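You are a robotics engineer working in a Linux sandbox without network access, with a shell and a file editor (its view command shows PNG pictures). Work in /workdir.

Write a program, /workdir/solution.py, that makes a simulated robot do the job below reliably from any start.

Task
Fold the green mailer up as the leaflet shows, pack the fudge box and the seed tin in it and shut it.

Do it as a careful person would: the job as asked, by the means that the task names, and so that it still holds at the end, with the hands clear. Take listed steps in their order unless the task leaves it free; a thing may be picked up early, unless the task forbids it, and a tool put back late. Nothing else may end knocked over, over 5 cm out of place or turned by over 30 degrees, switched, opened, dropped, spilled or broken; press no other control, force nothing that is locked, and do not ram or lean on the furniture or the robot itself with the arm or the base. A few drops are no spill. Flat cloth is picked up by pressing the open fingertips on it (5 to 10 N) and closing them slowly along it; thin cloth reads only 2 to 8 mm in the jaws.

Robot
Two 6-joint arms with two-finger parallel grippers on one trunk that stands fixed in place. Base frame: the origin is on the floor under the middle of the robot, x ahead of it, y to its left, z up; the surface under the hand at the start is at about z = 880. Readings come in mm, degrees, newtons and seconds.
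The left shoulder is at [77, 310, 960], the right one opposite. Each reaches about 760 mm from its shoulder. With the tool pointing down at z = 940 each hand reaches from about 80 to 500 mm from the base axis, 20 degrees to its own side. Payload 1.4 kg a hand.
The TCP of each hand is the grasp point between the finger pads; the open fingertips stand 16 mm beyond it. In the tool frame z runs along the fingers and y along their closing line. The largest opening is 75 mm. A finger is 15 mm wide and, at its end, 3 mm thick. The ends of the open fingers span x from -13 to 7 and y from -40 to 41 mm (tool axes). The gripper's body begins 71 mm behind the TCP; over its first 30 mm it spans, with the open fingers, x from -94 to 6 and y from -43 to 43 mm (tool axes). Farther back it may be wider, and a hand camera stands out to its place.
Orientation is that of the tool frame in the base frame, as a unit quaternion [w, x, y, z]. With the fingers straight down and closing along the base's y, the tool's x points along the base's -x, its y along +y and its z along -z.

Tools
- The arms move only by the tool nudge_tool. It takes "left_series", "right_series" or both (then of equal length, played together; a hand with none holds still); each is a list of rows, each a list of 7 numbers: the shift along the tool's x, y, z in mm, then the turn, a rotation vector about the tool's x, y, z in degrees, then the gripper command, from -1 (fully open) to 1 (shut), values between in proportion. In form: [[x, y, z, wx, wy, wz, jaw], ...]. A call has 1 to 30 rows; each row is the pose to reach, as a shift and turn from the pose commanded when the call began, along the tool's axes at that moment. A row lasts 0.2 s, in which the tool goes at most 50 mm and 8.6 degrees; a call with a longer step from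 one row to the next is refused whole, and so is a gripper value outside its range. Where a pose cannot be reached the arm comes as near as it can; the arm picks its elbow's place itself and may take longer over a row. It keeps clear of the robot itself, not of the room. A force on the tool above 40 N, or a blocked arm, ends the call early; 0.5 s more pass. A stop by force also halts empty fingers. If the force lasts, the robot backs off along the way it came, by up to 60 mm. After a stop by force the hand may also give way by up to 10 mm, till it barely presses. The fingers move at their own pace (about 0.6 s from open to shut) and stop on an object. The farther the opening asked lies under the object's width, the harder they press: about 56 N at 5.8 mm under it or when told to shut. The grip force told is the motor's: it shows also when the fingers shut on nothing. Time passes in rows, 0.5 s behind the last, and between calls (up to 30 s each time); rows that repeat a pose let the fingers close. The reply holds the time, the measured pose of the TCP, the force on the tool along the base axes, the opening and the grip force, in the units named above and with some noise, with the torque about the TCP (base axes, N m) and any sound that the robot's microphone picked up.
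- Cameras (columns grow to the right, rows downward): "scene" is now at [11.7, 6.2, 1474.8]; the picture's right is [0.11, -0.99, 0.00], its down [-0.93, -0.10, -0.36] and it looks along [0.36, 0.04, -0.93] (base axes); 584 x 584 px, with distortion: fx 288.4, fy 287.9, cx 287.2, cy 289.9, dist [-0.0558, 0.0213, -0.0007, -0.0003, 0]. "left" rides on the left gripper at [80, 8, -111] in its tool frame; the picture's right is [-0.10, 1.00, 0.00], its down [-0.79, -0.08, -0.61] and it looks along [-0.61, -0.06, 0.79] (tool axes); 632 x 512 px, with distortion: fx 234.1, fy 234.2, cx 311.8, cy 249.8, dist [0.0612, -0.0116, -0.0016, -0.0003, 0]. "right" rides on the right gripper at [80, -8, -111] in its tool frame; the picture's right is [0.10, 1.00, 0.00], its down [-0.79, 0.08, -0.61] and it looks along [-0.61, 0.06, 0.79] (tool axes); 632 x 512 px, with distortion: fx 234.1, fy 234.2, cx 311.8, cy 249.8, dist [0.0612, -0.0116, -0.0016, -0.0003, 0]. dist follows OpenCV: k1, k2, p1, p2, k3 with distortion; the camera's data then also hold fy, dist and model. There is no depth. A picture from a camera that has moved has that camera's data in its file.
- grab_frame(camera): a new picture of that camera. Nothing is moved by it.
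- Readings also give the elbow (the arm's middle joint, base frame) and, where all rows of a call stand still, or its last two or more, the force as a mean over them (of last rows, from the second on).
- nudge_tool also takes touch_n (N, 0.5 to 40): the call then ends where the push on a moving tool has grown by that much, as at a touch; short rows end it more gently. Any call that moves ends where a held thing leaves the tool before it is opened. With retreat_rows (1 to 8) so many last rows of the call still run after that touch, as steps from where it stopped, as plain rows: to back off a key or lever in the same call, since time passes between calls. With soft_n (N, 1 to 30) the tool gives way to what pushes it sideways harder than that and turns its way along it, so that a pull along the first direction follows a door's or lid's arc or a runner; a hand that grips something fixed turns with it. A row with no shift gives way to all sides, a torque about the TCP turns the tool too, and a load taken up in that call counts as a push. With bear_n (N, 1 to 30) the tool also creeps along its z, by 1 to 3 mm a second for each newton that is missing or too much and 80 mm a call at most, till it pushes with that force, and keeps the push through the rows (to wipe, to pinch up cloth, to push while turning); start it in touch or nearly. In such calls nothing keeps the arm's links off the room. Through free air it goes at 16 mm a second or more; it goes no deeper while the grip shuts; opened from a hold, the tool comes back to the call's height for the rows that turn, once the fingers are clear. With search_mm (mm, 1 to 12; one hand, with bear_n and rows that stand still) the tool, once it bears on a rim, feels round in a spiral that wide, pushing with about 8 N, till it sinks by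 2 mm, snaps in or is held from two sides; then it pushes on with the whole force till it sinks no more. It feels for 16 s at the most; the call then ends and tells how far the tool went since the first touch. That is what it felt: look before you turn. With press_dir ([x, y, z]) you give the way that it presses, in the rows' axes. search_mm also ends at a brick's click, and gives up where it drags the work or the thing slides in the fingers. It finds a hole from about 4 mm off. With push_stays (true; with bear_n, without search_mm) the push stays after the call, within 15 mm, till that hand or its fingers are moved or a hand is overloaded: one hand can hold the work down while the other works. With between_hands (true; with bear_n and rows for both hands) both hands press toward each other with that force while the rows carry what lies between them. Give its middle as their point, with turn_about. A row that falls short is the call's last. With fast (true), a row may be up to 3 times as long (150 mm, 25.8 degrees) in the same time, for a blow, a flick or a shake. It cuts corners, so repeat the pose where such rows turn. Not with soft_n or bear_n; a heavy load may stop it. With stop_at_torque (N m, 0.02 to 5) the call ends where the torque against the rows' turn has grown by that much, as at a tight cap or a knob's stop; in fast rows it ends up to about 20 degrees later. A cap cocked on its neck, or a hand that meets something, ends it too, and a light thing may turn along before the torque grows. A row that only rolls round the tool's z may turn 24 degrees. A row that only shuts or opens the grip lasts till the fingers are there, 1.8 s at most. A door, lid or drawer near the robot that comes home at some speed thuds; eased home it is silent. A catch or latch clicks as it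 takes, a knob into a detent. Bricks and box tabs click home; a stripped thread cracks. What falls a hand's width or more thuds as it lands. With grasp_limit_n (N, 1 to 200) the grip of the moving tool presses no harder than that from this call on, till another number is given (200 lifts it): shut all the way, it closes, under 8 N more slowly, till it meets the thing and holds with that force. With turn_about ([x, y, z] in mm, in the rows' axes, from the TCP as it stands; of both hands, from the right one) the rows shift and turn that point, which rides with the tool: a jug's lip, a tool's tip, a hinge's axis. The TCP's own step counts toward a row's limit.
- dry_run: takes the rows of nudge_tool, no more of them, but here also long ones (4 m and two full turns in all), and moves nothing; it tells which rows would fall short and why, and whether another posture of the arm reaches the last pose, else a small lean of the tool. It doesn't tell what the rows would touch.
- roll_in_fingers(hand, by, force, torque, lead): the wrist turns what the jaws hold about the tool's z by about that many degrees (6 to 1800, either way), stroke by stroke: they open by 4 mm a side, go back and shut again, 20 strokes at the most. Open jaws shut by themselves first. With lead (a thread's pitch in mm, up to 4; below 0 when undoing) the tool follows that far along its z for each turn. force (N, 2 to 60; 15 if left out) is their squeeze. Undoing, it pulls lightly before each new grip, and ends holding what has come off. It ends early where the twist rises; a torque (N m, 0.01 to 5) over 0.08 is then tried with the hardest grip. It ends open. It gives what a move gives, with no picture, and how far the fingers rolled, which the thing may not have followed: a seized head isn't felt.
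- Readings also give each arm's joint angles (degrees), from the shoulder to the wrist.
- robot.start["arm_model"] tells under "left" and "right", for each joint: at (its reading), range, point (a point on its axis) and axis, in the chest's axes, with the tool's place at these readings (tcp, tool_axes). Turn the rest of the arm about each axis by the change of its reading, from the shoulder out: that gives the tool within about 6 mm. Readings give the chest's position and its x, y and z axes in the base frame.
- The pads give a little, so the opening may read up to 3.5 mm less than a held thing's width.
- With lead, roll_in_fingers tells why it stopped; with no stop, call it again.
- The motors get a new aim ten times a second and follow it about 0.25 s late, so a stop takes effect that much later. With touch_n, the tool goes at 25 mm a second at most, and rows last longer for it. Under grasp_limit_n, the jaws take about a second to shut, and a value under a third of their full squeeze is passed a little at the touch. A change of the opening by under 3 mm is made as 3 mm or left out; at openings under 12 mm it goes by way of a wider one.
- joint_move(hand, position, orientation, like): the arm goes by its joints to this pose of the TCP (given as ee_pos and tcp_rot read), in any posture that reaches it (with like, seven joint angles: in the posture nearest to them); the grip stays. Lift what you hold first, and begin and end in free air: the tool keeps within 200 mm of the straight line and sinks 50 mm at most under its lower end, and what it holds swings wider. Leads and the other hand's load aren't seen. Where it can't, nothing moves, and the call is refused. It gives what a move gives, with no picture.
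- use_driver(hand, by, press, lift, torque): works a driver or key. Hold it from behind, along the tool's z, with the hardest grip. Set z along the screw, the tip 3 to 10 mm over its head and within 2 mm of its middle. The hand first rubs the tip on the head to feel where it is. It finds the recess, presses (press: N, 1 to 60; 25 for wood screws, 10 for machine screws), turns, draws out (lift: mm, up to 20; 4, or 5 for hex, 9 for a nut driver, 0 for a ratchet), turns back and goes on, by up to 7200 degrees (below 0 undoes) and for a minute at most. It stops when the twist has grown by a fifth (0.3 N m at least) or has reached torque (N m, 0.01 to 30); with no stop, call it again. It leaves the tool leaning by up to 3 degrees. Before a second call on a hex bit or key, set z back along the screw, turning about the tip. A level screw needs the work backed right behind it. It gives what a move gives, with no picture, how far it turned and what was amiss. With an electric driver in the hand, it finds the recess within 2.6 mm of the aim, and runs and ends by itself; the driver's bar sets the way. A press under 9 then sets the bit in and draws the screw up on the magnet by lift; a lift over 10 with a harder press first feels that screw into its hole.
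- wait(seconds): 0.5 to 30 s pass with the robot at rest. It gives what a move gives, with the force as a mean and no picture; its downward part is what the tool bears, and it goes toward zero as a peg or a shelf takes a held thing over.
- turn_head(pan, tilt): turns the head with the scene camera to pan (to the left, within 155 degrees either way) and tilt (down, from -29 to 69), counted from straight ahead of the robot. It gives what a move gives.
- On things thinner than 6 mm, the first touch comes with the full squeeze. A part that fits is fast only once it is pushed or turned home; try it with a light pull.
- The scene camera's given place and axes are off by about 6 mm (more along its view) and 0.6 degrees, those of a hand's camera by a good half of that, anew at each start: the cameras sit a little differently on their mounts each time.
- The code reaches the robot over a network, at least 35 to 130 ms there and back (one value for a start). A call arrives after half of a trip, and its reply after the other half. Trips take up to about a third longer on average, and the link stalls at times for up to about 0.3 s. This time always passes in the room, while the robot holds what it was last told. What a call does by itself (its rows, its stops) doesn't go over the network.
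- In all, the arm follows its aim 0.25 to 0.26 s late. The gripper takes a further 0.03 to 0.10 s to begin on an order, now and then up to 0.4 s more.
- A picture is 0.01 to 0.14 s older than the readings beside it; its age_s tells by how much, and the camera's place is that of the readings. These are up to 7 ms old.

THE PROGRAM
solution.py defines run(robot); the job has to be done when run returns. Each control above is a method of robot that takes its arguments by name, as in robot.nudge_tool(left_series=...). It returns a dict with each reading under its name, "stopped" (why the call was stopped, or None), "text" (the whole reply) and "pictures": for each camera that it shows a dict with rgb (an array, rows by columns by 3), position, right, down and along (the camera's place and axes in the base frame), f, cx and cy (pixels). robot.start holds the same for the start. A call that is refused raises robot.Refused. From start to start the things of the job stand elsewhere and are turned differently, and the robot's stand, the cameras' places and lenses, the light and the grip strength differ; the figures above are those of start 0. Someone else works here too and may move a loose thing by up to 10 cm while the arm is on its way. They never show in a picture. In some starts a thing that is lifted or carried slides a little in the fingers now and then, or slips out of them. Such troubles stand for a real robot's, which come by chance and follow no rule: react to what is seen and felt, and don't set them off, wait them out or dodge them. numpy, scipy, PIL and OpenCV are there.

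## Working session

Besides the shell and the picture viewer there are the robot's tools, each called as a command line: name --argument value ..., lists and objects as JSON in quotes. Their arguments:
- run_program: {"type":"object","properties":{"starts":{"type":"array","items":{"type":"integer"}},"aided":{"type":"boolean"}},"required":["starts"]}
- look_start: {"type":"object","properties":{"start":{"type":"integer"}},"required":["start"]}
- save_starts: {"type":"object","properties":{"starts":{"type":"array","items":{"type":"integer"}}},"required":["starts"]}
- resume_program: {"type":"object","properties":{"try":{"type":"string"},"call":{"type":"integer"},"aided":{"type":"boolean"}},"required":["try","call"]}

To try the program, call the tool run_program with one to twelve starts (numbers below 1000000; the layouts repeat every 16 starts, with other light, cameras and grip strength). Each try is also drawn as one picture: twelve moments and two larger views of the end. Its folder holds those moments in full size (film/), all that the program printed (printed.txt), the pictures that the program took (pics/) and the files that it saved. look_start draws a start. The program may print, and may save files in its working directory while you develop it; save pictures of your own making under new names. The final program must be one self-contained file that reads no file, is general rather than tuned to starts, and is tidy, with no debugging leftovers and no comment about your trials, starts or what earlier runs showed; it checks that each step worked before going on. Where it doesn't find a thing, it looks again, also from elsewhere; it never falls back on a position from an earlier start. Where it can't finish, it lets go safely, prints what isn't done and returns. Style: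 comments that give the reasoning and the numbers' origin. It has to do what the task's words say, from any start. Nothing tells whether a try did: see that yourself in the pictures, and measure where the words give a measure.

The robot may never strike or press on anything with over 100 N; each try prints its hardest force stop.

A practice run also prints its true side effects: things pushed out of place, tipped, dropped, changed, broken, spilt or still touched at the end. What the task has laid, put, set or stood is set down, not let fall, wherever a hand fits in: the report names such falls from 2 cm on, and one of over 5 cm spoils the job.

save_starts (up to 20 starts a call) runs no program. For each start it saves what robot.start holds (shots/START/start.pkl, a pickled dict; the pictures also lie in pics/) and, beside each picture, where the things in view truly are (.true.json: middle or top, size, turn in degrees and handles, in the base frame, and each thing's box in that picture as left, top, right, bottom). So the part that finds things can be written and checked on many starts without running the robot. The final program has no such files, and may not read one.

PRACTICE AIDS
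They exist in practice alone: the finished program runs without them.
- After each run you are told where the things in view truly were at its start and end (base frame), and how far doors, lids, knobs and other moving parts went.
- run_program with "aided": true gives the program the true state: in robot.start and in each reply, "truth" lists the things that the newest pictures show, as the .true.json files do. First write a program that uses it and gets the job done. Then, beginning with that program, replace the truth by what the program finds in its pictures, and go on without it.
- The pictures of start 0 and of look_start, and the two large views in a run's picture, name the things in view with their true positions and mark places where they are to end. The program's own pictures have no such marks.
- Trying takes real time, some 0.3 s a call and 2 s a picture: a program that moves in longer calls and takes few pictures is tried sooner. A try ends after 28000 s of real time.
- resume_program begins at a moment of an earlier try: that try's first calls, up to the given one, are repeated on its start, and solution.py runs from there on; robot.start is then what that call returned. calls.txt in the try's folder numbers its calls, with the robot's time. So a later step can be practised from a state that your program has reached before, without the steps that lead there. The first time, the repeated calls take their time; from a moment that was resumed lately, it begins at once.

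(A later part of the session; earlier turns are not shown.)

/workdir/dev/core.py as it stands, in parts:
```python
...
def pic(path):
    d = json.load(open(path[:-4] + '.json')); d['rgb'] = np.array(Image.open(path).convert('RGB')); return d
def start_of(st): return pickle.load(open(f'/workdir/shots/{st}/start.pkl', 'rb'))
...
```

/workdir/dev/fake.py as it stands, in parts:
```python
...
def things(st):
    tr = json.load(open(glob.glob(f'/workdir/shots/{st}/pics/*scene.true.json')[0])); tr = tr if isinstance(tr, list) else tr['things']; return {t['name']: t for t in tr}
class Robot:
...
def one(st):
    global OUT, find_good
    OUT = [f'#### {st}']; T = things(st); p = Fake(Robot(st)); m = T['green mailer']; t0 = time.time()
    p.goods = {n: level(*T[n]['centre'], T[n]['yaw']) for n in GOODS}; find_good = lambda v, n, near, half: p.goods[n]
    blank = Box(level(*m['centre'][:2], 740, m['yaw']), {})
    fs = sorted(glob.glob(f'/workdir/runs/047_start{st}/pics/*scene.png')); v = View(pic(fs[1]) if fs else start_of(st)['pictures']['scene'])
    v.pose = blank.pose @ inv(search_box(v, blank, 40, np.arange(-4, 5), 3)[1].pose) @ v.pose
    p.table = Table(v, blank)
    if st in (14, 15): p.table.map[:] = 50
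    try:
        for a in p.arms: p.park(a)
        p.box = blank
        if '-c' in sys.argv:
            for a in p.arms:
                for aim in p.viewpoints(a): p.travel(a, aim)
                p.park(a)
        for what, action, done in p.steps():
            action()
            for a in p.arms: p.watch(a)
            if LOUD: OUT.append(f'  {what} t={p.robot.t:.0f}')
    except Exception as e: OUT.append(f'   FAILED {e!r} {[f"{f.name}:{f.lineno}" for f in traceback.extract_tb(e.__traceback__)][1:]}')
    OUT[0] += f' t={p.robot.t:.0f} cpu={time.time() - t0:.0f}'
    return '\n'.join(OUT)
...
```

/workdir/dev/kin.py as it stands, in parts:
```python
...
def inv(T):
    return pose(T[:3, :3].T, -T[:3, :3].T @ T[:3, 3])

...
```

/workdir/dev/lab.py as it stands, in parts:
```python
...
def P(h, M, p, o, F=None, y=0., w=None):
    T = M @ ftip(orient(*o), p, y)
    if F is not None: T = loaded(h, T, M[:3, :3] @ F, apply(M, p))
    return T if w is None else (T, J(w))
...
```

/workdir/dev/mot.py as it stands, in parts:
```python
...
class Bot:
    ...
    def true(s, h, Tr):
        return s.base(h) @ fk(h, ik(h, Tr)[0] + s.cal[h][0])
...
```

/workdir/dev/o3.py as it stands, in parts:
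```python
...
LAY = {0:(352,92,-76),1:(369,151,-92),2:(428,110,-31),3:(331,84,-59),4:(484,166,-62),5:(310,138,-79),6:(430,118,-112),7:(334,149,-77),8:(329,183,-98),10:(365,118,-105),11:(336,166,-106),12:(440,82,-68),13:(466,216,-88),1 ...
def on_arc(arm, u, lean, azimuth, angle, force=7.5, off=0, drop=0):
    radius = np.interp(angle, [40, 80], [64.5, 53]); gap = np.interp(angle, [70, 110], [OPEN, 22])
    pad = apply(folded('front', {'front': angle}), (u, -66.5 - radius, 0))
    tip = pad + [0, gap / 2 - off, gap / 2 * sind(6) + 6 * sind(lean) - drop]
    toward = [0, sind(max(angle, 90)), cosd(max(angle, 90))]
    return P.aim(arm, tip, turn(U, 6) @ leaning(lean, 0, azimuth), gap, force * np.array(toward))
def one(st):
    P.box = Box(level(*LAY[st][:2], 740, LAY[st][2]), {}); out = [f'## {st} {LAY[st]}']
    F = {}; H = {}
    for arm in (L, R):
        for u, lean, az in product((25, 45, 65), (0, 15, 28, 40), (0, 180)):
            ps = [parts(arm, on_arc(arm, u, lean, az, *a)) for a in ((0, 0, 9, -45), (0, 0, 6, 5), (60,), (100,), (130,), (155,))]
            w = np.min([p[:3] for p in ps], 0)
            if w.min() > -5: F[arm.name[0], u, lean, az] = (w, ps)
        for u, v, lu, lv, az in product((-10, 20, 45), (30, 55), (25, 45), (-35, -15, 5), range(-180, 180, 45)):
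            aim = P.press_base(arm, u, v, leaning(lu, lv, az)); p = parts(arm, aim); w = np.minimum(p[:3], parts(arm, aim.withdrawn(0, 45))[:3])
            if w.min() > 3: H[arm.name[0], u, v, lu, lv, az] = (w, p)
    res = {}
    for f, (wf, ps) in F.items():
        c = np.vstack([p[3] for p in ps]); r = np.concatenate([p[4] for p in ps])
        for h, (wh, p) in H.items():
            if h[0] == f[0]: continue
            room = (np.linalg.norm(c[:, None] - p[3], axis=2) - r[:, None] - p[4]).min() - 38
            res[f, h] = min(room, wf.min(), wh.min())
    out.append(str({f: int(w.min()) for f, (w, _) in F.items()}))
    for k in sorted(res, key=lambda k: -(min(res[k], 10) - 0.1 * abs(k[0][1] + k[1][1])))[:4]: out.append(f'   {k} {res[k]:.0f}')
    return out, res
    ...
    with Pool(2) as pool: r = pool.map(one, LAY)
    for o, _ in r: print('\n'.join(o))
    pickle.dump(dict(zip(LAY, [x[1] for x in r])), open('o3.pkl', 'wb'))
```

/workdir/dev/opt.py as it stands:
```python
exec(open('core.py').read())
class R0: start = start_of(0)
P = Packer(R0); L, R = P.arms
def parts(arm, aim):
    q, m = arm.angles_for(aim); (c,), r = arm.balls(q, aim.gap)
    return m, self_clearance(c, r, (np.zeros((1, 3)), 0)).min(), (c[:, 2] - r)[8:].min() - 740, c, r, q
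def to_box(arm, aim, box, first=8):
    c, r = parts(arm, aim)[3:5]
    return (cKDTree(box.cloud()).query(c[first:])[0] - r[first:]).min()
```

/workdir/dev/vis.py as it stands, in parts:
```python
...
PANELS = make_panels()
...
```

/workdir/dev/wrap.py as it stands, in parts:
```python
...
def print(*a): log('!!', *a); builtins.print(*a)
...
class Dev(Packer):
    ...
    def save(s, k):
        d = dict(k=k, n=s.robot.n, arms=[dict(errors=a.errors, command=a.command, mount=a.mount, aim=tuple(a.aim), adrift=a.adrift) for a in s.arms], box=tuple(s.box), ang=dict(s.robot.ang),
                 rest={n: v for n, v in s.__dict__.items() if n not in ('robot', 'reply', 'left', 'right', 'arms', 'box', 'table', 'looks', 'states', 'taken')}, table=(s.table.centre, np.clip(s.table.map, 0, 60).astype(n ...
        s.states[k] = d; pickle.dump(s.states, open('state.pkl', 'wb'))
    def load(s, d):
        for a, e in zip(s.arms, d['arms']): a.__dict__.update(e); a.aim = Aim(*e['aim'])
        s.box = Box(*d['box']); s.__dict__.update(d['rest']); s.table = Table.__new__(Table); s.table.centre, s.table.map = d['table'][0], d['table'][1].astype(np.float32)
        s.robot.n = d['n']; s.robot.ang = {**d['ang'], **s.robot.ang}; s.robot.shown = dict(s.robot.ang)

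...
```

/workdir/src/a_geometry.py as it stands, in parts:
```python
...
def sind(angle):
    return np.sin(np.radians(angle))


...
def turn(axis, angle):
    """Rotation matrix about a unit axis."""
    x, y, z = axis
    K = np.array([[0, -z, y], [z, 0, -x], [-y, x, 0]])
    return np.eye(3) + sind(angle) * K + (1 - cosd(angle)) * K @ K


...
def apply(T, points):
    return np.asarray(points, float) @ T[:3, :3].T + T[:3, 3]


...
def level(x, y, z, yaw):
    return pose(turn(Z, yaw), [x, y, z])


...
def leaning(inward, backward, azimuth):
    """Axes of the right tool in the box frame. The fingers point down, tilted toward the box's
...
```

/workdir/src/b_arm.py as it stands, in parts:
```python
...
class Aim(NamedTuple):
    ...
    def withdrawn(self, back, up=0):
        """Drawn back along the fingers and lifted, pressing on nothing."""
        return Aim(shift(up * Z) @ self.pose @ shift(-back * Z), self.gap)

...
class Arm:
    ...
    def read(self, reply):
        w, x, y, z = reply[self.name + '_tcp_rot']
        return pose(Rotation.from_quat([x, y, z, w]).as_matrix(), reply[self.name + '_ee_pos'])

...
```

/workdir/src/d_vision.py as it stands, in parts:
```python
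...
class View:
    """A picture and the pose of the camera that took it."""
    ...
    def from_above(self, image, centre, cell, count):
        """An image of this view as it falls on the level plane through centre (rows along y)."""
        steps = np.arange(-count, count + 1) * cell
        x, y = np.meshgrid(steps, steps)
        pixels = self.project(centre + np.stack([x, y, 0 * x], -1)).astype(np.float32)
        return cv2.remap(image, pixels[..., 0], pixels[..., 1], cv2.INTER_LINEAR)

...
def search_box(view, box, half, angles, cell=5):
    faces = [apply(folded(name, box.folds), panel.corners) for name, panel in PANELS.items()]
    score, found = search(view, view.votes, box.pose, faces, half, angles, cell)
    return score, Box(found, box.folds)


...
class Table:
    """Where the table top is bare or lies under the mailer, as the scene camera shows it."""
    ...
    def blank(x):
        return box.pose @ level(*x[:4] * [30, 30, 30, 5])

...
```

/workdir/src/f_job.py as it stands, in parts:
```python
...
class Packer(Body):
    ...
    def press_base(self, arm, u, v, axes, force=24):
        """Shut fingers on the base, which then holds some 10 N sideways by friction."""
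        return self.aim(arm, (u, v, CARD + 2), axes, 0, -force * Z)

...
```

```bash
cd /workdir; cut -c1-240 dev/old/e4.py; for s in 0 4 12 13; do cut -c1-200 runs/006_start$s/printed.txt; done; cut -c1-200 runs/008_start0/log.txt | grep -B8 -A3 dragged
```

```text
def run(robot):
    b = Bot(robot); M = mailer(b) if 'green mailer' in b.truth else None
    def P(z, x, p, y=0): return M @ ftip(tool(z, x), p, y)
    zl, xl = [0.6, 0, -1], [0, -1., 0]
    # drag forward with both hands pressing
    b.go(left=[P(zl, xl, [-45, 30, 20])], right=[P([0, 0, -1], [1., 0, 0], [50, -110, 20])])
    zr, xr = [-0.6, 0, -1], [0, -1., 0]
    b.go(left=[P(zl, xl, [-80, -30, 20])], right=[P(zr, xr, [80, -30, 30])])
    b.go(left=[P(zl, xl, [-80, -30, -4]), P(zl, xl, [-80, 45, -4]), P(zl, xl, [-80, 45, 20])], right=[P(zr, xr, [80, -30, -4]), P(zr, xr, [80, 45, -4]), P(zr, xr, [80, 45, 20])], step=10); b.say('dragged', M)
    M = mailer(b)
    zl, xl = [0.7, -0.3, -1], [0, 1., 0]
    b.go(left=[P(zl, [-1., 0, 0], [30, 20, 20])], right=[(P([0, 0.2, -1], [1., 0, 0], [50, -143, 40], 37.5), -1)], step=30)
    b.go(left=[P(zl, [-1., 0, 0], [30, 20, -10])]); b.say('hold', M)
    for lean in (10, 25, 40):
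        zr, xr = [0, sind(lean), -cosd(lean)], [1., 0, 0]
        Q = lambda v, z: P(zr, xr, [40, v, z], 37.5)
        b.go(right=[Q(-140, 15), Q(-140, 0), Q(-140, -7)], step=15); b.say(f'down {lean}', M)
        z0 = where(b, 'right', M, 37.5)[2]; print(where(b, 'right', M, 37.5))
        b.go(right=[Q(-140, z0), Q(-124, z0 - 1)], step=4); b.say('edge', M); print(where(b, 'right', M, 37.5))
        b.snap('right')
        b.go(right=[Q(-124, z0 + 8)], step=3); b.say('up', M); print(where(b, 'right', M, 37.5))
        b.go(right=[Q(-122, z0 + 18)], step=3); b.say('up', M); print(where(b, 'right', M, 37.5))
        b.snap('right')
        if b.ang.get('front wall', 0) > 8: break
        b.go(right=[Q(-140, 20)])
   blank 0.9308975731620271 [355.   94.  741.5] -76.0
   >> ["stopped in row 9 (left hand): the force on the tool changed by as much as was asked; the commanded pose now lies on the row's line, as far along as the tool got"]
[4 6.0s 17] touch l:[353.7  92.6 744.5] d[0. 0. 0.] F[ 3.3 -1.1  1.3] w75.0 r:[ 269.3 -379.7  964. ] d[ 0.7 -0.3 -0. ] F[ 1.5 -0.4 -0.3] w75.0
      M [352.0, 92.0, 741.0] -76.0 0 
[5 8.0s 29] dragged l:[399.2 127.7 743.1] d[10.8  2.3 -4.6] F[-4.7  0.4  5.8] w75.0 r:[ 269.3 -379.7  964.1] d[ 0.7 -0.3 -0.1] F[ 1.  -0.7 -0.1] w75.0
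      M [372.0, 107.0, 741.0] -77.0 0 
   blank 0.9382953074072421 [376.  107.  741.5] -77.0
   wanted [410.  130.  741.5] -85.0
[9 13.7s 44] view l:[318.9 250.9 817.9] d[ 1.5 -1.5 -1.7] F[0.4 0.9 1.3] w75.0 r:[ 317.4 -123.   817.2] d[ 3.  2. -1.] F[-4.9 -1.7  0.7] w75.0
      M [373.0, 107.0, 742.0] -77.0 0 
[12 15.3s 49] view l:[520.7 338.5 855.1] d[ 0.6 -3.1 -0.6] F[ 4.5  1.7 -0.3] w75.0 r:[ 519.2 -207.9  854.1] d[2.2 0.9 0.3] F[0.4 0.2 0.9] w75.0
      M [373.0, 107.0, 742.0] -77.0 0 
[15 18.3s 60] view l:[356.3 156.5 801.7] d[0.7 0.3 0.5] F[ 3.  -0.9 -1.6] w75.0 r:[353.6 -28.6 799.8] d[3.4 0.2 2.4] F[ 2.7  1.3 -0.7] w75.0
      M [373.0, 107.0, 742.0] -77.0 0 
[18 20.2s 69] view l:[404.3 184.  816.4] d[-0.5 -1.5 -1. ] F[-5.4  1.1  0.5] w75.0 r:[402.1 -55.2 814.5] d[1.7 1.1 0.9] F[4.6 0.5 1.3] w75.0
      M [373.0, 107.0, 742.0] -77.0 0 
   view left 253
   view left 135
   view left 212
   view left 158
   view right 171
   view right 117
   view right 239
   view right 182
   calibration rms 0.6031464555587392
CAL {'left': [[-0.14, 0.2, -0.21, 0.34, 0.37, 3.05], [1.71, 2.08, -1.56, -0.3, 0.08, 0.22], [2.81, -0.01, -1.78, 0.26, -0.63, 0.04]], 'right': [[-0.42, 1.33, -0.68, -0.86, -2.34, -1.17], [-4.08, -0.68
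   >> ["right hand out of reach, approached as far as the arm can: row 8 (row 8: the arm would meet the robot's body; short by 13.0 mm and 3.0 degrees)"]
[22 25.3s 89] down l:[-49.7  29.4  -1.1] d[-0.3  0.6 -5.9] F[-5.1 -1.1  9.6] w0.0 r:[  53.3 -136.8   -1.6] d[-3.3 -6.2 -0.4] F[-0.3  1.9  0.4] w0.0
      M [373.0, 107.0, 741.0] -77.0 0 
[23 26.7s 96] edge l:[-48.9  30.1  -1. ] d[-1.1 -0.1 -6. ] F[-3.7 -1.6  8.9] w0.0 r:[  55.3 -127.4   -3.2] d[-5.3 -0.6  1.2] F[ 3.3 -3.5  1. ] w0.0
      M [374.0, 106.0, 741.0] -76.0 0 
[24 28.1s 102] arc 10 l:[-48.5  30.5  -1. ] d[-1.5 -0.5 -6. ] F[-3.5 -0.7  8.5] w0.0 r:[  53.5 -122.8    8.2] d[-3.5 -4.7  4.1] F[-0.8  0.3 -2.9] w0.0
      M [375.0, 106.0, 741.0] -76.0 0 
[25 29.7s 109] arc 25 l:[-48.5  30.5  -1.1] d[-1.5 -0.5 -5.9] F[-3.6 -0.4  9.6] w0.0 r:[  53.5 -117.5   22.8] d[-3.5 -5.2  4.9] F[-0.1  0.3 -2. ] w0.0
      M [375.0, 106.0, 741.0] -76.0 0 
[27 31.6s 120] arc 45 l:[-48.5  30.5  -1.1] d[-1.5 -0.5 -5.9] F[-2.8 -1.1 10.6] w0.0 r:[  53.6 -102.7   41. ] d[-3.6 -7.6  4.4] F[ 1.3 -2.3 -0.4] w0.0
      M [375.0, 106.0, 741.0] -76.0 0 
[28 33.0s 126] release l:[-48.5  30.5  -1. ] d[-1.5 -0.5 -6. ] F[-2.9 -0.6  9.7] w0.0 r:[  55.  -142.5   32.2] d[-5.  -7.5  2.8] F[-3.2  2.9 -1.1] w0.0
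      M [375.0, 106.0, 741.0] -76.0 0 
   blank 0.9338439191865839 [486.  160.  741.5] -63.0
   >> ["stopped in row 10 (left hand): the force on the tool changed by as much as was asked; the commanded pose now lies on the row's line, as far along as the tool got"]
[4 6.0s 17] touch l:[486.9 159.2 745.8] d[0. 0. 0.] F[ 3.5 -0.4  0.9] w74.9 r:[ 270.5 -380.3  962.5] d[-0.5  0.3  1.5] F[ 0.1 -0.1  0.2] w74.9
      M [484.0, 166.0, 741.0] -62.0 0 
[5 8.2s 31] dragged l:[429.8 154.3 742.8] d[-19.8   5.7  -3. ] F[ 6.5  0.5 10. ] w74.9 r:[ 270.4 -380.3  962.6] d[-0.4  0.3  1.4] F[-0.2  0.6  0.2] w74.9
      M [440.0, 158.0, 741.0] -68.0 0 
   blank 0.9389414155694972 [440.  153.  741.5] -69.0
   wanted [410.  160.  741.5] -85.0
[9 13.7s 46] view l:[319.8 277.3 819.6] d[ 0.5 -0.3 -3.3] F[ 0.4 -0.3  1. ] w74.9 r:[320.6 -95.1 818.3] d[-0.2  1.7 -2. ] F[ 0.6 -0.6  1.2] w74.9
      M [438.0, 158.0, 742.0] -69.0 0 
[12 15.3s 52] view l:[532.4 368.3 852.3] d[-11.1  -5.3   2.2] F[-8.4 -5.4 -2.1] w74.9 r:[ 521.1 -180.   853.5] d[0.2 0.6 0.9] F[-5.8  2.8  1.4] w74.9
      M [438.0, 158.0, 742.0] -69.0 0 
[15 18.3s 61] view l:[354.1 184.4 801.1] d[2.9 0.  1.1] F[ 2.2 -1.  -0.8] w74.9 r:[357.1  -0.  799.5] d[-0.1 -0.8  2.7] F[ 3.2  3.4 -2.7] w74.9
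      M [438.0, 158.0, 742.0] -69.0 0 
[18 20.2s 69] view l:[405.  210.9 815.6] d[-1.1 -0.8 -0.2] F[-6.1  0.7  1. ] w74.9 r:[406.1 -27.2 816.2] d[-2.3  0.8 -0.8] F[-3.8 -2.1  1.6] w74.9
      M [438.0, 158.0, 742.0] -69.0 0 
   view left 185
   view left 177
   view left 166
   view left 122
   view right 149
   view right 104
   view right 250
   view right 164
   calibration rms 1.3161037344318118
CAL {'left': [[-0.74, 5.49, -6.1, 10.09, 0.16, 1.38], [0.52, 0.29, -13.93, -1.99, 0.5, -0.23], [6.99, -3.87, -10.23, -1.36, -2.8, 0.19]], 'right': [[0.64, -0.28, -0.31, -1.07, 0.89, 2.57], [-3.15, 0.9
[22 25.6s 87] down l:[-51.8  30.5  -5.9] d[ 1.8 -0.5 -1.1] F[-0.6 -1.7  1.5] w0.0 r:[  50.2 -143.7   -1.5] d[-0.2  0.7 -0.5] F[ 3.8 -3.7  4.9] w0.0
      M [438.0, 158.0, 742.0] -69.0 0 
[23 27.0s 90] edge l:[-51.9  30.4  -5.9] d[ 1.9 -0.4 -1.1] F[-0.4 -1.   1.5] w0.0 r:[  52.2 -141.7   -2.3] d[-2.2 13.7  0.3] F[ -0.9 -13.3  14. ] w0.0
      M [438.0, 158.0, 742.0] -69.0 0 
[24 28.4s 94] arc 10 l:[-52.   30.4  -6. ] d[ 2.  -0.4 -1. ] F[ 1.  -0.6  3.3] w0.0 r:[  52.  -131.2    7.7] d[-2.   3.6  4.6] F[-1.   1.3 -1.3] w0.0
      M [438.0, 158.0, 742.0] -69.0 0 
[25 30.0s 97] arc 25 l:[-52.   30.3  -6. ] d[ 2.  -0.3 -1. ] F[-0.4 -1.5  1.5] w0.0 r:[  50.4 -122.3   24.8] d[-0.4 -0.4  2.9] F[-0.7 -0.7 -1.5] w0.0
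      M [438.0, 158.0, 742.0] -69.0 0 
[27 31.9s 103] arc 45 l:[-52.   30.3  -6.1] d[ 2.  -0.3 -0.9] F[ 0.2 -0.9  1.7] w0.0 r:[  49.5 -109.1   42.7] d[ 0.5 -1.3  2.6] F[-0.7 -0.  -2.3] w0.0
      M [438.0, 158.0, 742.0] -69.0 0 
[28 33.3s 106] release l:[-52.1  30.2  -6.1] d[ 2.1 -0.2 -0.9] F[ 0.2 -1.1  1. ] w0.0 r:[  50.3 -150.    31.6] d[-0.3  0.   3.4] F[-2.6  3.2 -1. ] w0.0
      M [438.0, 158.0, 742.0] -69.0 0 
   blank 0.9057210860366713 [427.   80.  741.5] -68.00000000000001
   >> ["stopped in row 9 (left hand): the force on the tool changed by as much as was asked; the commanded pose now lies on the row's line, as far along as the tool got"]
[4 6.5s 20] touch l:[425.8  79.6 743.6] d[0. 0. 0.] F[ 0.9 -0.5  0.7] w75.0 r:[ 269.1 -380.   962.3] d[ 0.9 -0.   1.7] F[0.2 0.2 0. ] w75.0
      M [440.0, 82.0, 741.0] -68.0 0 
[5 8.3s 31] dragged l:[412.2 117.6 742.7] d[-2.2 12.4 -5.1] F[-0.7 -2.4  9.3] w74.5 r:[ 269.1 -380.   962.2] d[ 0.9 -0.   1.8] F[ 1.   0.2 -1. ] w75.0
      M [433.0, 109.0, 741.0] -70.0 0 
   blank 0.9130242434967263 [419.  110.  741.5] -70.0
   wanted [410.  130.  741.5] -85.0
[9 13.8s 47] view l:[320.5 254.3 818.7] d[-0.1 -3.1 -2.4] F[-0.1 -0.1  2.1] w75.0 r:[ 319.7 -118.7  815.6] d[ 0.7 -0.5  0.6] F[0.  0.3 1.6] w75.0
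      M [432.0, 112.0, 742.0] -70.0 0 
[12 15.4s 53] view l:[522.  339.3 854.6] d[-0.7 -2.1 -0.2] F[-5.5 -3.7 -0.1] w75.0 r:[ 517.  -202.2  850.8] d[ 4.4 -3.   3.6] F[-5.1  0.1  1.1] w75.0
      M [432.0, 112.0, 742.0] -70.0 0 
[15 18.4s 62] view l:[356.4 157.9 801.5] d[0.6 0.7 0.7] F[2.9 0.  0.1] w75.0 r:[354.5 -25.8 799.6] d[ 2.5 -0.8  2.6] F[ 2.2  1.  -0.9] w75.0
      M [432.0, 112.0, 742.0] -70.0 0 
[18 20.2s 69] view l:[403.3 184.8 816.1] d[ 0.6 -0.5 -0.7] F[-6.   0.2  0.9] w75.0 r:[402.8 -51.5 813.5] d[ 1.  -0.7  1.9] F[-6.6 -2.2  0.2] w75.0
      M [432.0, 112.0, 742.0] -70.0 0 
   view left 197
   view left 191
   view left 196
   view left 139
   view right 51
   view right 135
   view right 57
   view right 150
   calibration rms 3.0702368422307966
CAL {'left': [[-0.69, -0.52, 0.31, 2.53, -0.41, 1.51], [0.63, 1.73, -3.54, -0.14, -0.2, -0.25], [3.0, -6.56, -3.95, -0.0, -0.35, 0.17]], 'right': [[-0.27, 6.29, 0.02, 1.03, 3.93, 3.88], [-8.58, -0.47,
[22 25.1s 88] down l:[-48.2  29.2  -0.7] d[-1.8  0.8 -6.3] F[-3.2 -1.6  9.4] w0.0 r:[  51.  -144.5    5.7] d[-1.   1.5 -7.7] F[  1.8 -17.5  24.6] w0.0
      M [433.0, 111.0, 741.0] -70.0 0 
   >> ['stops so far: 1, the hardest at 44 N', 'stopped in row 3 (right hand): the force on the tool passed its limit at 44 N (the readings are from after the stop); the commanded pose is now the meas
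[23 26.3s 95] edge l:[-47.7  29.1   0.8] d[-2.3  0.9 -7.8] F[-0.1  1.   0.2] w0.0 r:[  53.5 -141.8    8.5] d[0. 0. 0.] F[-0.5 -1.6  6.3] w0.0
      M [433.0, 111.0, 741.0] -70.0 0 
   >> ['stops so far: 1, the hardest at 44 N']
[24 27.7s 100] arc 10 l:[-47.5  29.2   0.9] d[-2.5  0.8 -7.9] F[-0.9  0.7  1.5] w0.0 r:[  51.7 -131.4    8.6] d[-1.7  3.9  3.7] F[ 0.5 -2.6  0.2] w0.0
      M [433.0, 111.0, 742.0] -70.0 0 
   >> ['stops so far: 1, the hardest at 44 N']
[25 29.3s 106] arc 25 l:[-47.5  29.3   0.8] d[-2.5  0.7 -7.8] F[-0.5  0.4  1.1] w0.0 r:[  49.4 -124.3   23.7] d[0.6 1.6 4. ] F[-1.1  2.1 -3.4] w0.0
      M [433.0, 111.0, 742.0] -70.0 0 
   >> ['stops so far: 1, the hardest at 44 N']
[27 31.1s 118] arc 45 l:[-47.5  29.3   0.8] d[-2.5  0.7 -7.8] F[-1.5 -0.1  0.9] w0.0 r:[  49.6 -111.5   40.1] d[0.4 1.2 5.2] F[ 0.1  0.6 -2.8] w0.0
      M [433.0, 111.0, 741.0] -70.0 0 
   >> ['stops so far: 1, the hardest at 44 N']
[28 32.5s 124] release l:[-47.4  29.2   0.8] d[-2.6  0.8 -7.8] F[-0.8 -0.1  1.8] w0.0 r:[  49.7 -152.2   31.5] d[0.3 2.2 3.5] F[-2.2  1.9 -3.9] w0.0
      M [433.0, 111.0, 741.0] -70.0 0 
   blank 0.9262012692656392 [472.  216.  741.5] -87.99999999999999
   >> ["stopped in row 8 (left hand): the force on the tool changed by as much as was asked; the commanded pose now lies on the row's line, as far along as the tool got"]
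[4 6.2s 15] touch l:[471.2 215.1 749.9] d[0. 0. 0.] F[-0.7  1.1 -1.6] w75.1 r:[ 269.5 -380.7  964.2] d[ 0.5  0.7 -0.2] F[ 0.6 -0.9  0.3] w75.1
      M [466.0, 216.0, 741.0] -88.0 0 
[5 8.3s 20] dragged l:[410.4 217.  743.9] d[-0.4 -1.  -0. ] F[ 5.1 -1.1 -2.7] w75.1 r:[ 269.5 -380.7  964.2] d[ 0.5  0.7 -0.2] F[ 0.6  0.4 -0.5] w75.1
      M [466.0, 216.0, 741.0] -88.0 0 
   blank 0.9262012692656392 [472.  216.  741.5] -87.99999999999999
   wanted [410.  216.  741.5] -85.0
[9 13.8s 35] view l:[319.7 315.3 818.2] d[ 0.7 -0.5 -1.9] F[ 0.4  1.4 -0.3] w75.1 r:[319.3 -58.6 815.3] d[1.1 3.  0.9] F[-1.7 -1.1  0.6] w75.1
      M [466.0, 216.0, 741.0] -88.0 0 
   !! out of reach left [-29.   81.5  13.8 100.9  52.6  45.3] -12.899795847105452
   >> ['left hand out of reach, approached as far as the arm can: row 3 (row 3: joint 4 at its end (1 is at the shoulder); short by 9.0 mm and 2.0 degrees)']
[12 15.5s 41] view l:[463.4 362.  835.9] d[51.8 35.4 17.5] F[-7.3 -4.   0.3] w75.1 r:[451.4 -96.1 833.1] d[ 69.9 -45.5  21.3] F[-5.5 -0.5  0.7] w75.1
      M [466.0, 216.0, 741.0] -88.0 0 
   >> ["right hand out of reach, approached as far as the arm can: row 11 (row 11: the arm would meet the robot's body; short by 7.0 mm and 5.0 degrees)"]
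[15 18.6s 50] view l:[257.2 251.1 768.6] d[ 99.8 -28.9  33.6] F[ 0.1 -1.9  2.4] w75.1 r:[250.7  20.8 770.3] d[106.3  16.2  31.8] F[ 2.3  2.7 -2.4] w74.8
      M [466.0, 216.0, 741.0] -88.0 0 
[18 20.5s 59] view l:[310.7 258.  786.3] d[ 93.1 -10.1  29.1] F[-3.1  0.6  1.3] w75.1 r:[298.5   0.6 781.1] d[100.3   5.8  34.3] F[-3.5 -1.7 -0.4] w75.1
      M [466.0, 216.0, 741.0] -88.0 0 
   view left 192
   view left 199
   view left 143
   view left 67
   view right 156
   view right 176
   view right 139
   view right 48
   calibration rms 2.5135590757014765
CAL {'left': [[0.31, 0.3, 0.61, 0.21, -1.4, -3.73], [-0.51, -2.35, -5.0, 0.01, 0.02, 0.15], [-0.9, -8.89, -28.88, 0.1, -0.37, -0.08]], 'right': [[-2.72, 9.96, 10.78, -21.38, -6.97, -3.34], [5.86, -7.4
   >> ["right hand out of reach, approached as far as the arm can: row 4 (row 4: the arm would meet the robot's body; short by 38.0 mm and 16.0 degrees)"]
   >> ["right hand out of reach, approached as far as the arm can: row 3 (row 3: the arm would meet the robot's body; short by 9.0 mm and 0.0 degrees)"]
[22 25.2s 78] down l:[ -48.6 -101.2    0.1] d[ -1.4 131.2  -7.1] F[-1.   2.7 16.8] w0.0 r:[ 183.7 -214.6  -49.4] d[-133.7   71.6   47.4] F[-2.8  2.7 -0.4] w0.0
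      M [466.0, 216.0, 742.0] -88.0 0 
[23 26.6s 84] edge l:[ -48.5 -101.2    0. ] d[ -1.5 131.2  -7. ] F[-0.8  2.4 15.7] w0.0 r:[ 185.9 -212.6  -53.1] d[-135.9   84.6   51.1] F[ 2.3 -3.4 17.8] w0.0
      M [466.0, 216.0, 742.0] -88.0 0 
[24 28.1s 90] arc 10 l:[ -48.5 -101.2    0. ] d[ -1.5 131.2  -7. ] F[-1.5  2.6 16.1] w0.0 r:[ 183.8 -211.6  -53.8] d[-133.8   84.    66.1] F[ 3.5 -7.7  7.4] w0.0
      M [466.0, 216.0, 742.0] -88.0 0 
[25 29.7s 98] arc 25 l:[ -48.5 -101.3    0.1] d[ -1.5 131.3  -7.1] F[-0.8  3.7 17.2] w0.0 r:[ 174.4 -183.2  -55.9] d[-124.4   60.5   83.6] F[ 2.7 -1.5  0.9] w0.0
      M [466.0, 216.0, 742.0] -88.0 0 
[27 31.7s 109] arc 45 l:[ -48.5 -101.3    0.1] d[ -1.5 131.3  -7.1] F[-1.   2.  16.3] w0.0 r:[ 166.6 -161.5  -61. ] d[-116.6   51.2  106.3] F[ 3.5 -2.7  1.5] w0.0
      M [466.0, 216.0, 742.0] -88.0 0 
[28 33.1s 115] release l:[ -48.4 -101.3    0.1] d[ -1.6 131.3  -7.1] F[-1.   3.7 16.2] w0.0 r:[ 169.3 -185.   -32. ] d[-119.3   35.    67. ] F[-4.   2.2 -2. ] w0.0
      M [466.0, 216.0, 742.0] -88.0 0 
[37 39.5s 37] dragged l:[-77.8  43.2  18.3] d[-2.2  1.8  1.7] F[ 0.5  1.  -2.3] w0.0 r:[79.8 43.7 20.6] d[ 0.2  1.3 -0.6] F[-0.2 -1.2 -1.9] w0.0
      M [414.0, 105.0, 742.0] -79.0 0 FW=1
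[39 43.9s 50] hold l:[31.1 18.5  2.4] d[ -1.1   1.5 -12.4] F[-9.1 -1.2 20.1] w0.0 r:[  51.7 -107.4   47.7] d[-1.7  1.2 -0.3] F[-4.8  3.3 -0.6] w74.5
      M [414.0, 105.0, 741.0] -79.0 0 FW=1
```

```bash
cd /workdir/dev; export OMP_NUM_THREADS=1 OPENBLAS_NUM_THREADS=1; ls ../runs | grep 047; cat > o4.py <<'E'
exec(open('core.py').read())
def things(st):
    tr = json.load(open(glob.glob(f'/workdir/shots/{st}/pics/*scene.true.json')[0])); tr = tr if isinstance(tr, list) else tr['things']; return {t['name']: t for t in tr}
ims = []
for st in range(16):
    m = things(st)['green mailer']; blank = Box(level(*m['centre'][:2], 740, m['yaw']), {})
    fs = sorted(glob.glob(f'/workdir/runs/047_start{st}/pics/*scene.png')); v = View(pic(fs[1]) if fs else start_of(st)['pictures']['scene'])
    v.pose = blank.pose @ inv(search_box(v, blank, 40, np.arange(-4, 5), 3)[1].pose) @ v.pose
    T = Table(v, blank); c = np.array([420, 120, 740.])
    im = v.from_above(v.rgb, c, 3, 190).astype(np.uint8)
    steps = np.arange(-190, 191) * 3; X, Y = np.meshgrid(steps + c[0], steps + c[1])
    mp = map_coordinates(T.map, [(Y - T.centre[1]) / 4 + 180, (X - T.centre[0]) / 4 + 180], order=1)
    im[mp < 4] = (im[mp < 4] * 0.5 + [110, 0, 0]).astype(np.uint8)
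    for p in PANELS.values(): cv2.polylines(im, [np.round((apply(level(385, 130, 740, -90), p.corners) - c)[:, :2] / 3 + 190).astype(np.int32)], True, (255, 255, 255), 1)
    im = np.ascontiguousarray(im.transpose(1, 0, 2)[::-1, ::-1][30:-60]); cv2.putText(im, str(st), (5, 20), 0, .7, (255, 255, 0), 2); ims.append(im)
Image.fromarray(np.vstack([np.hstack(ims[k:k + 4]) for k in range(0, 16, 4)])).save('/tmp/m.png')
E
python3 o4.py
```

```text
047_start0
047_start1
047_start10
047_start12
047_start13
047_start2
047_start3
047_start4
047_start5
047_start6
047_start7
047_start8
```

View /tmp/m.png

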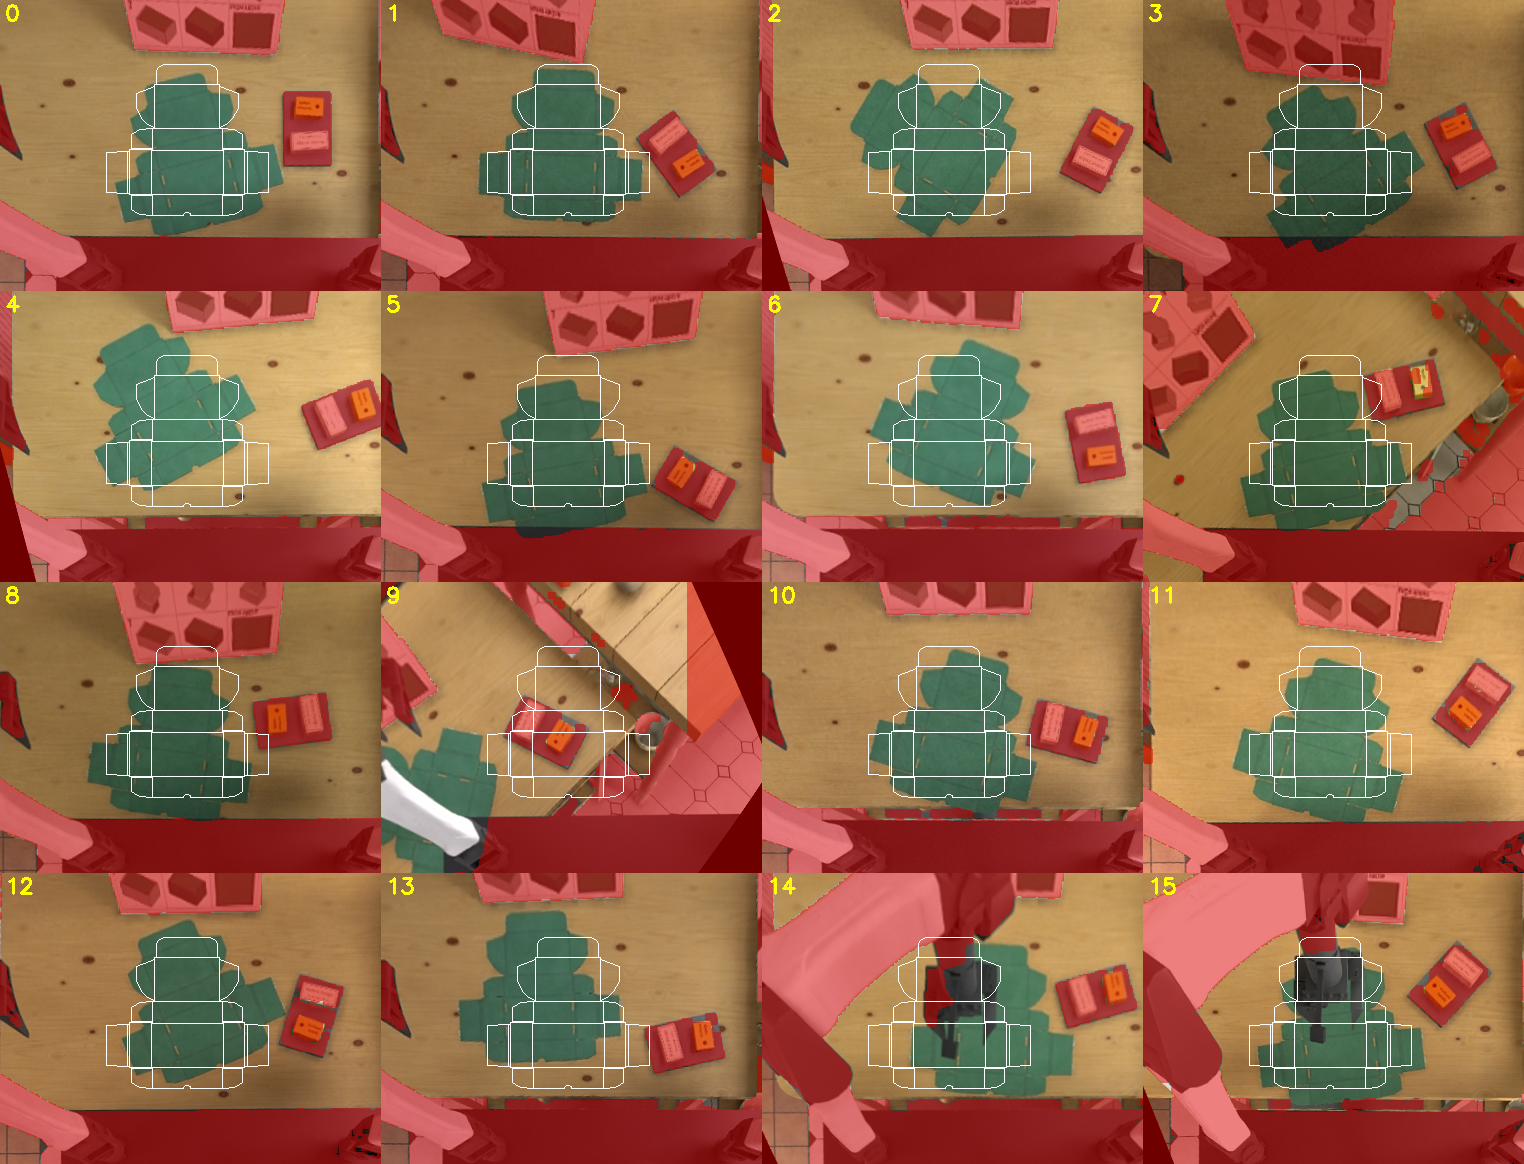

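```bash
cd /workdir/dev; export OMP_NUM_THREADS=1 OPENBLAS_NUM_THREADS=1; python3 - <<'E'
s=open('o3.py').read()
s=s.replace("def on_arc(arm, u, lean, azimuth, angle,","def on_arc(arm, u, lean, azimuth, yaw, angle,")
s=s.replace("    tip = pad + [0, gap / 2 - off, gap / 2 * sind(6) + 6 * sind(lean) - drop]","    axes = turn(Z, yaw) @ turn(U, 6)\n    tip = pad + axes @ V * gap / 2 + [0, -off, 6 * sind(lean) - drop]")
s=s.replace("turn(U, 6) @ leaning(lean, 0, azimuth), gap","axes @ leaning(lean, 0, azimuth), gap")
s=s.replace("for u, lean, az in product((25, 45, 65), (0, 15, 28, 40), (0, 180)):","for u, lean, az, yaw in product((-40, 40), (15, 28), (0, 180), (-20, 0, 20, 30)):").replace("on_arc(arm, u, lean, az, *a)","on_arc(arm, u, lean, az, yaw, *a)").replace("F[arm.name[0], u, lean, az]","F[arm.name[0], u, lean, az, yaw]")
s=s.replace("product((-10, 20, 45), (30, 55), (25, 45), (-35, -15, 5), range(-180, 180, 45))","product((0, 80), (45,), (30, 45), (-35, -15, 5), range(-180, 180, 45))").replace("if h[0] == f[0]: continue","if h[0] == f[0] or abs(h[1] + f[1]) > 45: continue")
s=s.replace("    for o, _ in r: print('\\n'.join(o))\n","")
s+='''    res = dict(zip(LAY, [x[1] for x in r])); keys = set().union(*res.values()); best = {st: -9 for st in LAY}
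    for st in LAY: k = max(res[st], key=res[st].get); print(st, k, int(res[st][k]))
    for _ in range(7):
        k = max(keys, key=lambda k: sum(min(max(best[st], res[st].get(k, -9)), 14) for st in LAY) - abs(k[0][4]) / 10)
        best = {st: max(best[st], res[st].get(k, -9)) for st in LAY}; print(k, {st: int(res[st][k]) for st in LAY if res[st].get(k, -9) > 5})
    print({st: int(b) for st, b in best.items()})
'''
open('o5.py','w').write(s)
E
time python3 o5.py | sed "s/'//g; s/, /,/g"
```

```text
0 ((r,40,28,0,30),(l,0,45,30,-15,-90)) 22
1 ((l,40,28,0,0),(r,0,45,30,5,-90)) 21
2 ((r,-40,15,0,-20),(l,80,45,30,-35,-180)) 23
3 ((r,40,28,0,20),(l,0,45,30,-15,-90)) 25
4 ((r,40,28,0,-20),(l,0,45,30,-15,-180)) -2Traceback (most recent call last):
  File "/workdir/dev/o5.py", line 37, in <module>
    for st in LAY: k = max(res[st], key=res[st].get); print(st, k, int(res[st][k]))
                       ~~~^^^^^^^^^^^^^^^^^^^^^^^^^^
ValueError: max() iterable argument is empty

real	0m6.081s
user	0m10.911s
sys	0m0.062s
```

```bash
cd /workdir/dev; export OMP_NUM_THREADS=1 OPENBLAS_NUM_THREADS=1; cat > o6.py <<'E'
exec(open('o5.py').read().split('def one')[0])
P.box = Box(level(*LAY[4][:2], 740, LAY[4][2]), {}); res = []
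for u, v, lu, lv, az in product((40, 80), (0, 20, 45), (30, 45, 55), (-15, 5, 25, 40), range(-180, 180, 45)):
    aim = P.press_base(R, u, v, leaning(lu, lv, az)); p = parts(R, aim); w = np.minimum(p[:3], parts(R, aim.withdrawn(0, 45))[:3]); res.append((w.min(), u, v, lu, lv, az, w, p[5]))
for r in sorted(res, key=lambda r: -r[0])[:14]: print(*r[1:])
print('R folder in 4'); res = []
for o in product((40, 80), (28, 40, 50), (0, 180), (-30, -20, 0)):
    ps = [parts(R, on_arc(R, *o, *a)) for a in ((0, 0, 9, -45), (0, 0, 6, 5), (60,), (100,), (130,), (155,))]; w = np.min([p[:3] for p in ps], 0); res.append((w.min(), o, w))
for r in sorted(res, key=lambda r: -r[0])[:6]: print(*r[1:])
P.box = Box(level(*LAY[5][:2], 740, LAY[5][2]), {}); res = []
for arm in (L, R):
  for o in product((40, 80, 100), (15, 28, 40), (0, 180), (0, 20, 30, 45)):
    ps = [parts(arm, on_arc(arm, *o, *a)) for a in ((0, 0, 9, -25), (0, 0, 6, 5), (30,), (60,), (100,), (130,), (155,))]; w = np.min([p[:3] for p in ps], 0); res.append((w.min(), arm.name, o, w, [int(p[1]) for p in ps]))
for r in sorted(res, key=lambda r: -r[0])[:14]: print(*r[1:])
E
python3 o6.py
```

```text
80 0 30 25 -180 [ 26.8 140.7  19.9] [ 37.5  67.1  63.8  32.4  69.3 -71.9]
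40 0 30 25 -180 [ 22.7 127.7  19.5] [ 41.7  68.9  60.3  32.8  70.7 -67.8]
80 20 30 25 -180 [ 13.6 134.9  17.7] [ 37.2  73.3  51.4  38.8  69.1 -72.2]
40 20 30 25 -180 [  9.7 120.3  17.3] [ 41.3  75.7  46.7  39.9  70.6 -68.3]
80 0 30 25 -135 [  7.5 137.7  20.2] [ 35.5  76.   44.1  41.7  70.3 -31.4]
80 0 30 25 -45 [  6.7 144.8   7.6] [29.9 80.9 40.5 42.  73.6 49.9]
40 0 30 25 -45 [  6.3 133.    6.6] [34.  81.4 39.9 41.1 74.9 54. ]
40 0 30 25 -135 [  4.3 123.   19.8] [ 39.6  78.5  39.4  42.8  71.8 -27.5]
40 0 30 25 135 [  2.8 130.9   8.1] [  41.6   63.9   75.2   25.1   70.8 -111.6]
40 20 30 25 135 [  2.3 126.3   5.9] [  41.1   68.6   65.6   30.2   70.7 -112.1]
40 45 30 25 135 [  1.8 119.    3. ] [  40.5   76.2   50.3   38.3   70.5 -112.6]
80 0 30 40 -90 [ 40.1 146.1   0.9] [33.8 65.5 72.8 13.1 75.3 11.5]
80 0 30 40 -180 [ 46.6 132.2   0.8] [ 39.7  59.7  87.6   5.5  74.3 -67.9]
40 0 30 40 -90 [ 37.2 135.    0.1] [38.2 66.6 70.7 13.4 77.6 14.9]
R folder in 4
(80, 40, 180, -30) [ 27.8 157.6  28.3]
(40, 40, 180, -30) [ 25.  145.1  28.7]
(80, 40, 180, -20) [ 15.4 156.8  28.1]
(40, 40, 180, -20) [ 13.6 145.1  28.6]
(80, 28, 180, -30) [  6.3 143.1  58.3]
(80, 40, 0, -20) [  2.9 160.6   6.6]
right (80, 40, 0, 45) [30.8  9.2  8. ] [17, 9, 39, 71, 93, 104, 110]
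right (80, 40, 0, 30) [24.1  7.9  7.9] [16, 7, 40, 71, 90, 99, 104]
right (100, 40, 0, 20) [15.6  9.8  7.7] [18, 9, 44, 68, 92, 100, 105]
right (100, 40, 0, 45) [30.4 12.9  7.7] [20, 12, 43, 74, 97, 107, 114]
right (100, 40, 0, 30) [27.9 11.6  7.7] [19, 11, 44, 75, 94, 103, 108]
right (80, 40, 0, 20) [11.6  6.1  8. ] [15, 6, 40, 64, 89, 97, 101]
right (40, 40, 0, 45) [30.8  1.8  8.6] [11, 1, 33, 65, 86, 96, 102]
right (40, 40, 0, 30) [17.2  0.5  8.5] [10, 0, 34, 64, 84, 92, 97]
right (40, 40, 0, 20) [ 4.7 -1.3  8.5] [9, -1, 34, 57, 82, 90, 94]
right (100, 28, 0, 20) [11.8 -7.4 32.1] [4, -7, 31, 62, 79, 86, 90]
right (100, 40, 0, 0) [-9.7 -1.6  8.1] [10, -1, 33, 52, 78, 90, 94]
right (100, 40, 180, 45) [  9.2 -10.2  28.8] [-10, -8, 18, 47, 73, 89, 98]
right (100, 28, 0, 30) [ 22.7 -10.3  32. ] [1, -10, 26, 58, 76, 84, 89]
right (80, 28, 0, 20) [  8.5 -11.   32.3] [1, -11, 28, 58, 76, 82, 86]
```

```bash
cd /workdir/dev; export OMP_NUM_THREADS=1 OPENBLAS_NUM_THREADS=1; sed -i "s/product((-40, 40), (15, 28), (0, 180), (-20, 0, 20, 30))/product((40, 80), (28, 40), (0, 180), (-25, 0, 25))/; s/product((0, 80), (45,), (30, 45), (-35, -15, 5)/product((5, -35), (45,), (30, 45), (-30, -15, 5)/" o5.py; python3 o5.py | sed "s/'//g; s/, /,/g"; cat >> o5.py <<'E'
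    print('holders'); hs = {k[1][1:] for k in keys}; bf = {st: {} for st in LAY}
    for st in LAY:
        for (f, h), v in res[st].items(): bf[st][f] = max(bf[st].get(f, -9), v)
    sc = lambda H: sum(min(14, max([-9] + [v - abs(f[4]) / 10 for (f, h), v in res[st].items() if h[2:] in H])) for st in LAY)
    H = []
    for _ in range(3): H.append(max({h[1:] for h in hs}, key=lambda h: sc(H + [h]))); print(H, sc(H))
    for st in LAY: print(st, sorted([(int(v), f, h[3:]) for (f, h), v in res[st].items() if h[2:] in H[:2]], key=lambda r: -min(r[0], 12) + abs(r[1][4]) / 10)[:3])
E
python3 o5.py | sed "s/'//g; s/, /,/g" | sed -n '/holders/,$p'
```

```text
0 ((r,80,40,180,0),(l,-35,45,30,-15,-135)) 27
1 ((r,40,40,180,25),(l,5,45,30,-15,-90)) 21
2 ((r,40,28,180,-25),(l,5,45,30,-30,-135)) 10
3 ((r,80,28,180,-25),(l,-35,45,30,5,-90)) 37
4 ((r,80,40,180,-25),(l,-35,45,30,5,-135)) 21
5 ((r,80,40,0,25),(l,-35,45,30,-30,-135)) 7
6 ((r,80,40,180,0),(l,-35,45,30,5,-90)) 27
7 ((r,80,28,0,25),(l,-35,45,30,-30,-135)) 14
8 ((l,80,40,0,0),(r,-35,45,30,5,-135)) 7
10 ((l,40,28,0,0),(r,5,45,30,5,-90)) 30
11 ((l,80,28,0,0),(r,-35,45,30,5,-90)) 25
12 ((r,40,28,180,-25),(l,5,45,30,5,-90)) 36
13 ((r,40,40,180,-25),(l,5,45,30,5,-90)) 31
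14 ((l,40,28,0,25),(r,5,45,30,-15,-90)) 19
15 ((r,80,28,0,25),(l,-35,45,30,-30,-135)) 17
((r,80,40,180,0),(l,-35,45,45,5,-135)) {0: 20,1: 10,3: 20,6: 15,7: 8,12: 14,13: 16,14: 8,15: 6}
((l,80,28,0,0),(r,-35,45,30,5,-90)) {1: 11,6: 20,10: 27,11: 25,14: 5}
((r,40,40,180,-25),(l,5,45,45,5,-135)) {0: 7,2: 9,3: 20,4: 15,12: 16,13: 16}
((r,80,40,180,25),(l,-35,45,30,-15,-90)) {0: 22,1: 21,7: 14,14: 16,15: 14}
((r,80,40,0,25),(l,-35,45,30,-15,-135)) {0: 6,3: 6,5: 7,7: 7,14: 6,15: 7}
((l,80,40,0,0),(r,-35,45,30,5,-90)) {1: 7,6: 5,8: 7,10: 6,11: 7,14: 7}
((l,80,40,0,0),(r,-35,45,45,5,135)) {10: 6,11: 7,14: 7}
{0: 22,1: 21,2: 9,3: 20,4: 15,5: 7,6: 20,7: 14,8: 7,10: 27,11: 25,12: 16,13: 16,14: 16,15: 14}
holders
[(45,30,5,-90)] 174.49875920587723
[(45,30,5,-90),(45,30,-30,-135)] 185.32615840663746
[(45,30,5,-90),(45,30,-30,-135),(45,30,5,-180)] 185.32615840663746
0 [(13,(r,40,28,180,0),(30,-30,-135)),(13,(r,40,28,180,0),(30,5,-90)),(13,(r,40,28,180,0),(30,-30,-135))]
1 [(21,(l,40,28,0,0),(30,5,-90)),(15,(l,40,28,180,0),(30,5,-90)),(17,(l,40,40,180,0),(30,5,-90))]
2 [(10,(r,40,28,180,-25),(30,-30,-135)),(10,(r,40,28,180,-25),(30,5,-90)),(10,(r,40,28,180,-25),(30,-30,-135))]
3 [(21,(r,40,28,0,0),(30,-30,-135)),(21,(r,40,28,0,0),(30,5,-90)),(21,(r,40,28,0,0),(30,-30,-135))]
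4 [(19,(r,40,40,180,-25),(30,5,-90)),(13,(r,40,40,180,-25),(30,5,-90)),(21,(r,80,40,180,-25),(30,5,-90))]
5 [(7,(r,80,40,0,25),(30,-30,-135)),(7,(r,80,40,0,25),(30,5,-90)),(0,(r,40,40,0,25),(30,-30,-135))]
6 [(26,(l,40,28,0,0),(30,5,-90)),(14,(l,40,28,0,0),(30,5,-90)),(15,(l,40,28,180,0),(30,5,-90))]
7 [(14,(r,80,28,0,25),(30,-30,-135)),(14,(r,80,40,180,25),(30,-30,-135)),(8,(r,80,40,180,0),(30,-30,-135))]
8 [(7,(l,80,40,0,0),(30,5,-90)),(4,(l,40,40,0,0),(30,5,-90)),(4,(l,40,40,0,0),(30,5,-90))]
10 [(30,(l,40,28,0,0),(30,5,-90)),(26,(l,40,28,180,0),(30,5,-90)),(18,(l,40,40,180,0),(30,5,-90))]
11 [(16,(l,40,28,0,0),(30,5,-90)),(16,(l,40,28,0,0),(30,5,-90)),(25,(l,80,28,0,0),(30,5,-90))]
12 [(18,(r,40,28,0,0),(30,5,-90)),(29,(r,40,28,180,0),(30,5,-90)),(27,(r,40,40,180,0),(30,5,-90))]
13 [(17,(r,40,40,180,0),(30,5,-90)),(27,(r,80,40,180,0),(30,5,-90)),(11,(r,80,28,180,0),(30,5,-90))]
14 [(14,(l,40,28,180,0),(30,5,-90)),(16,(l,40,40,180,0),(30,5,-90)),(16,(l,80,28,180,0),(30,5,-90))]
15 [(12,(r,40,28,0,25),(30,-30,-135)),(12,(r,40,28,0,25),(30,-30,-135)),(17,(r,80,28,0,25),(30,-30,-135))]
```

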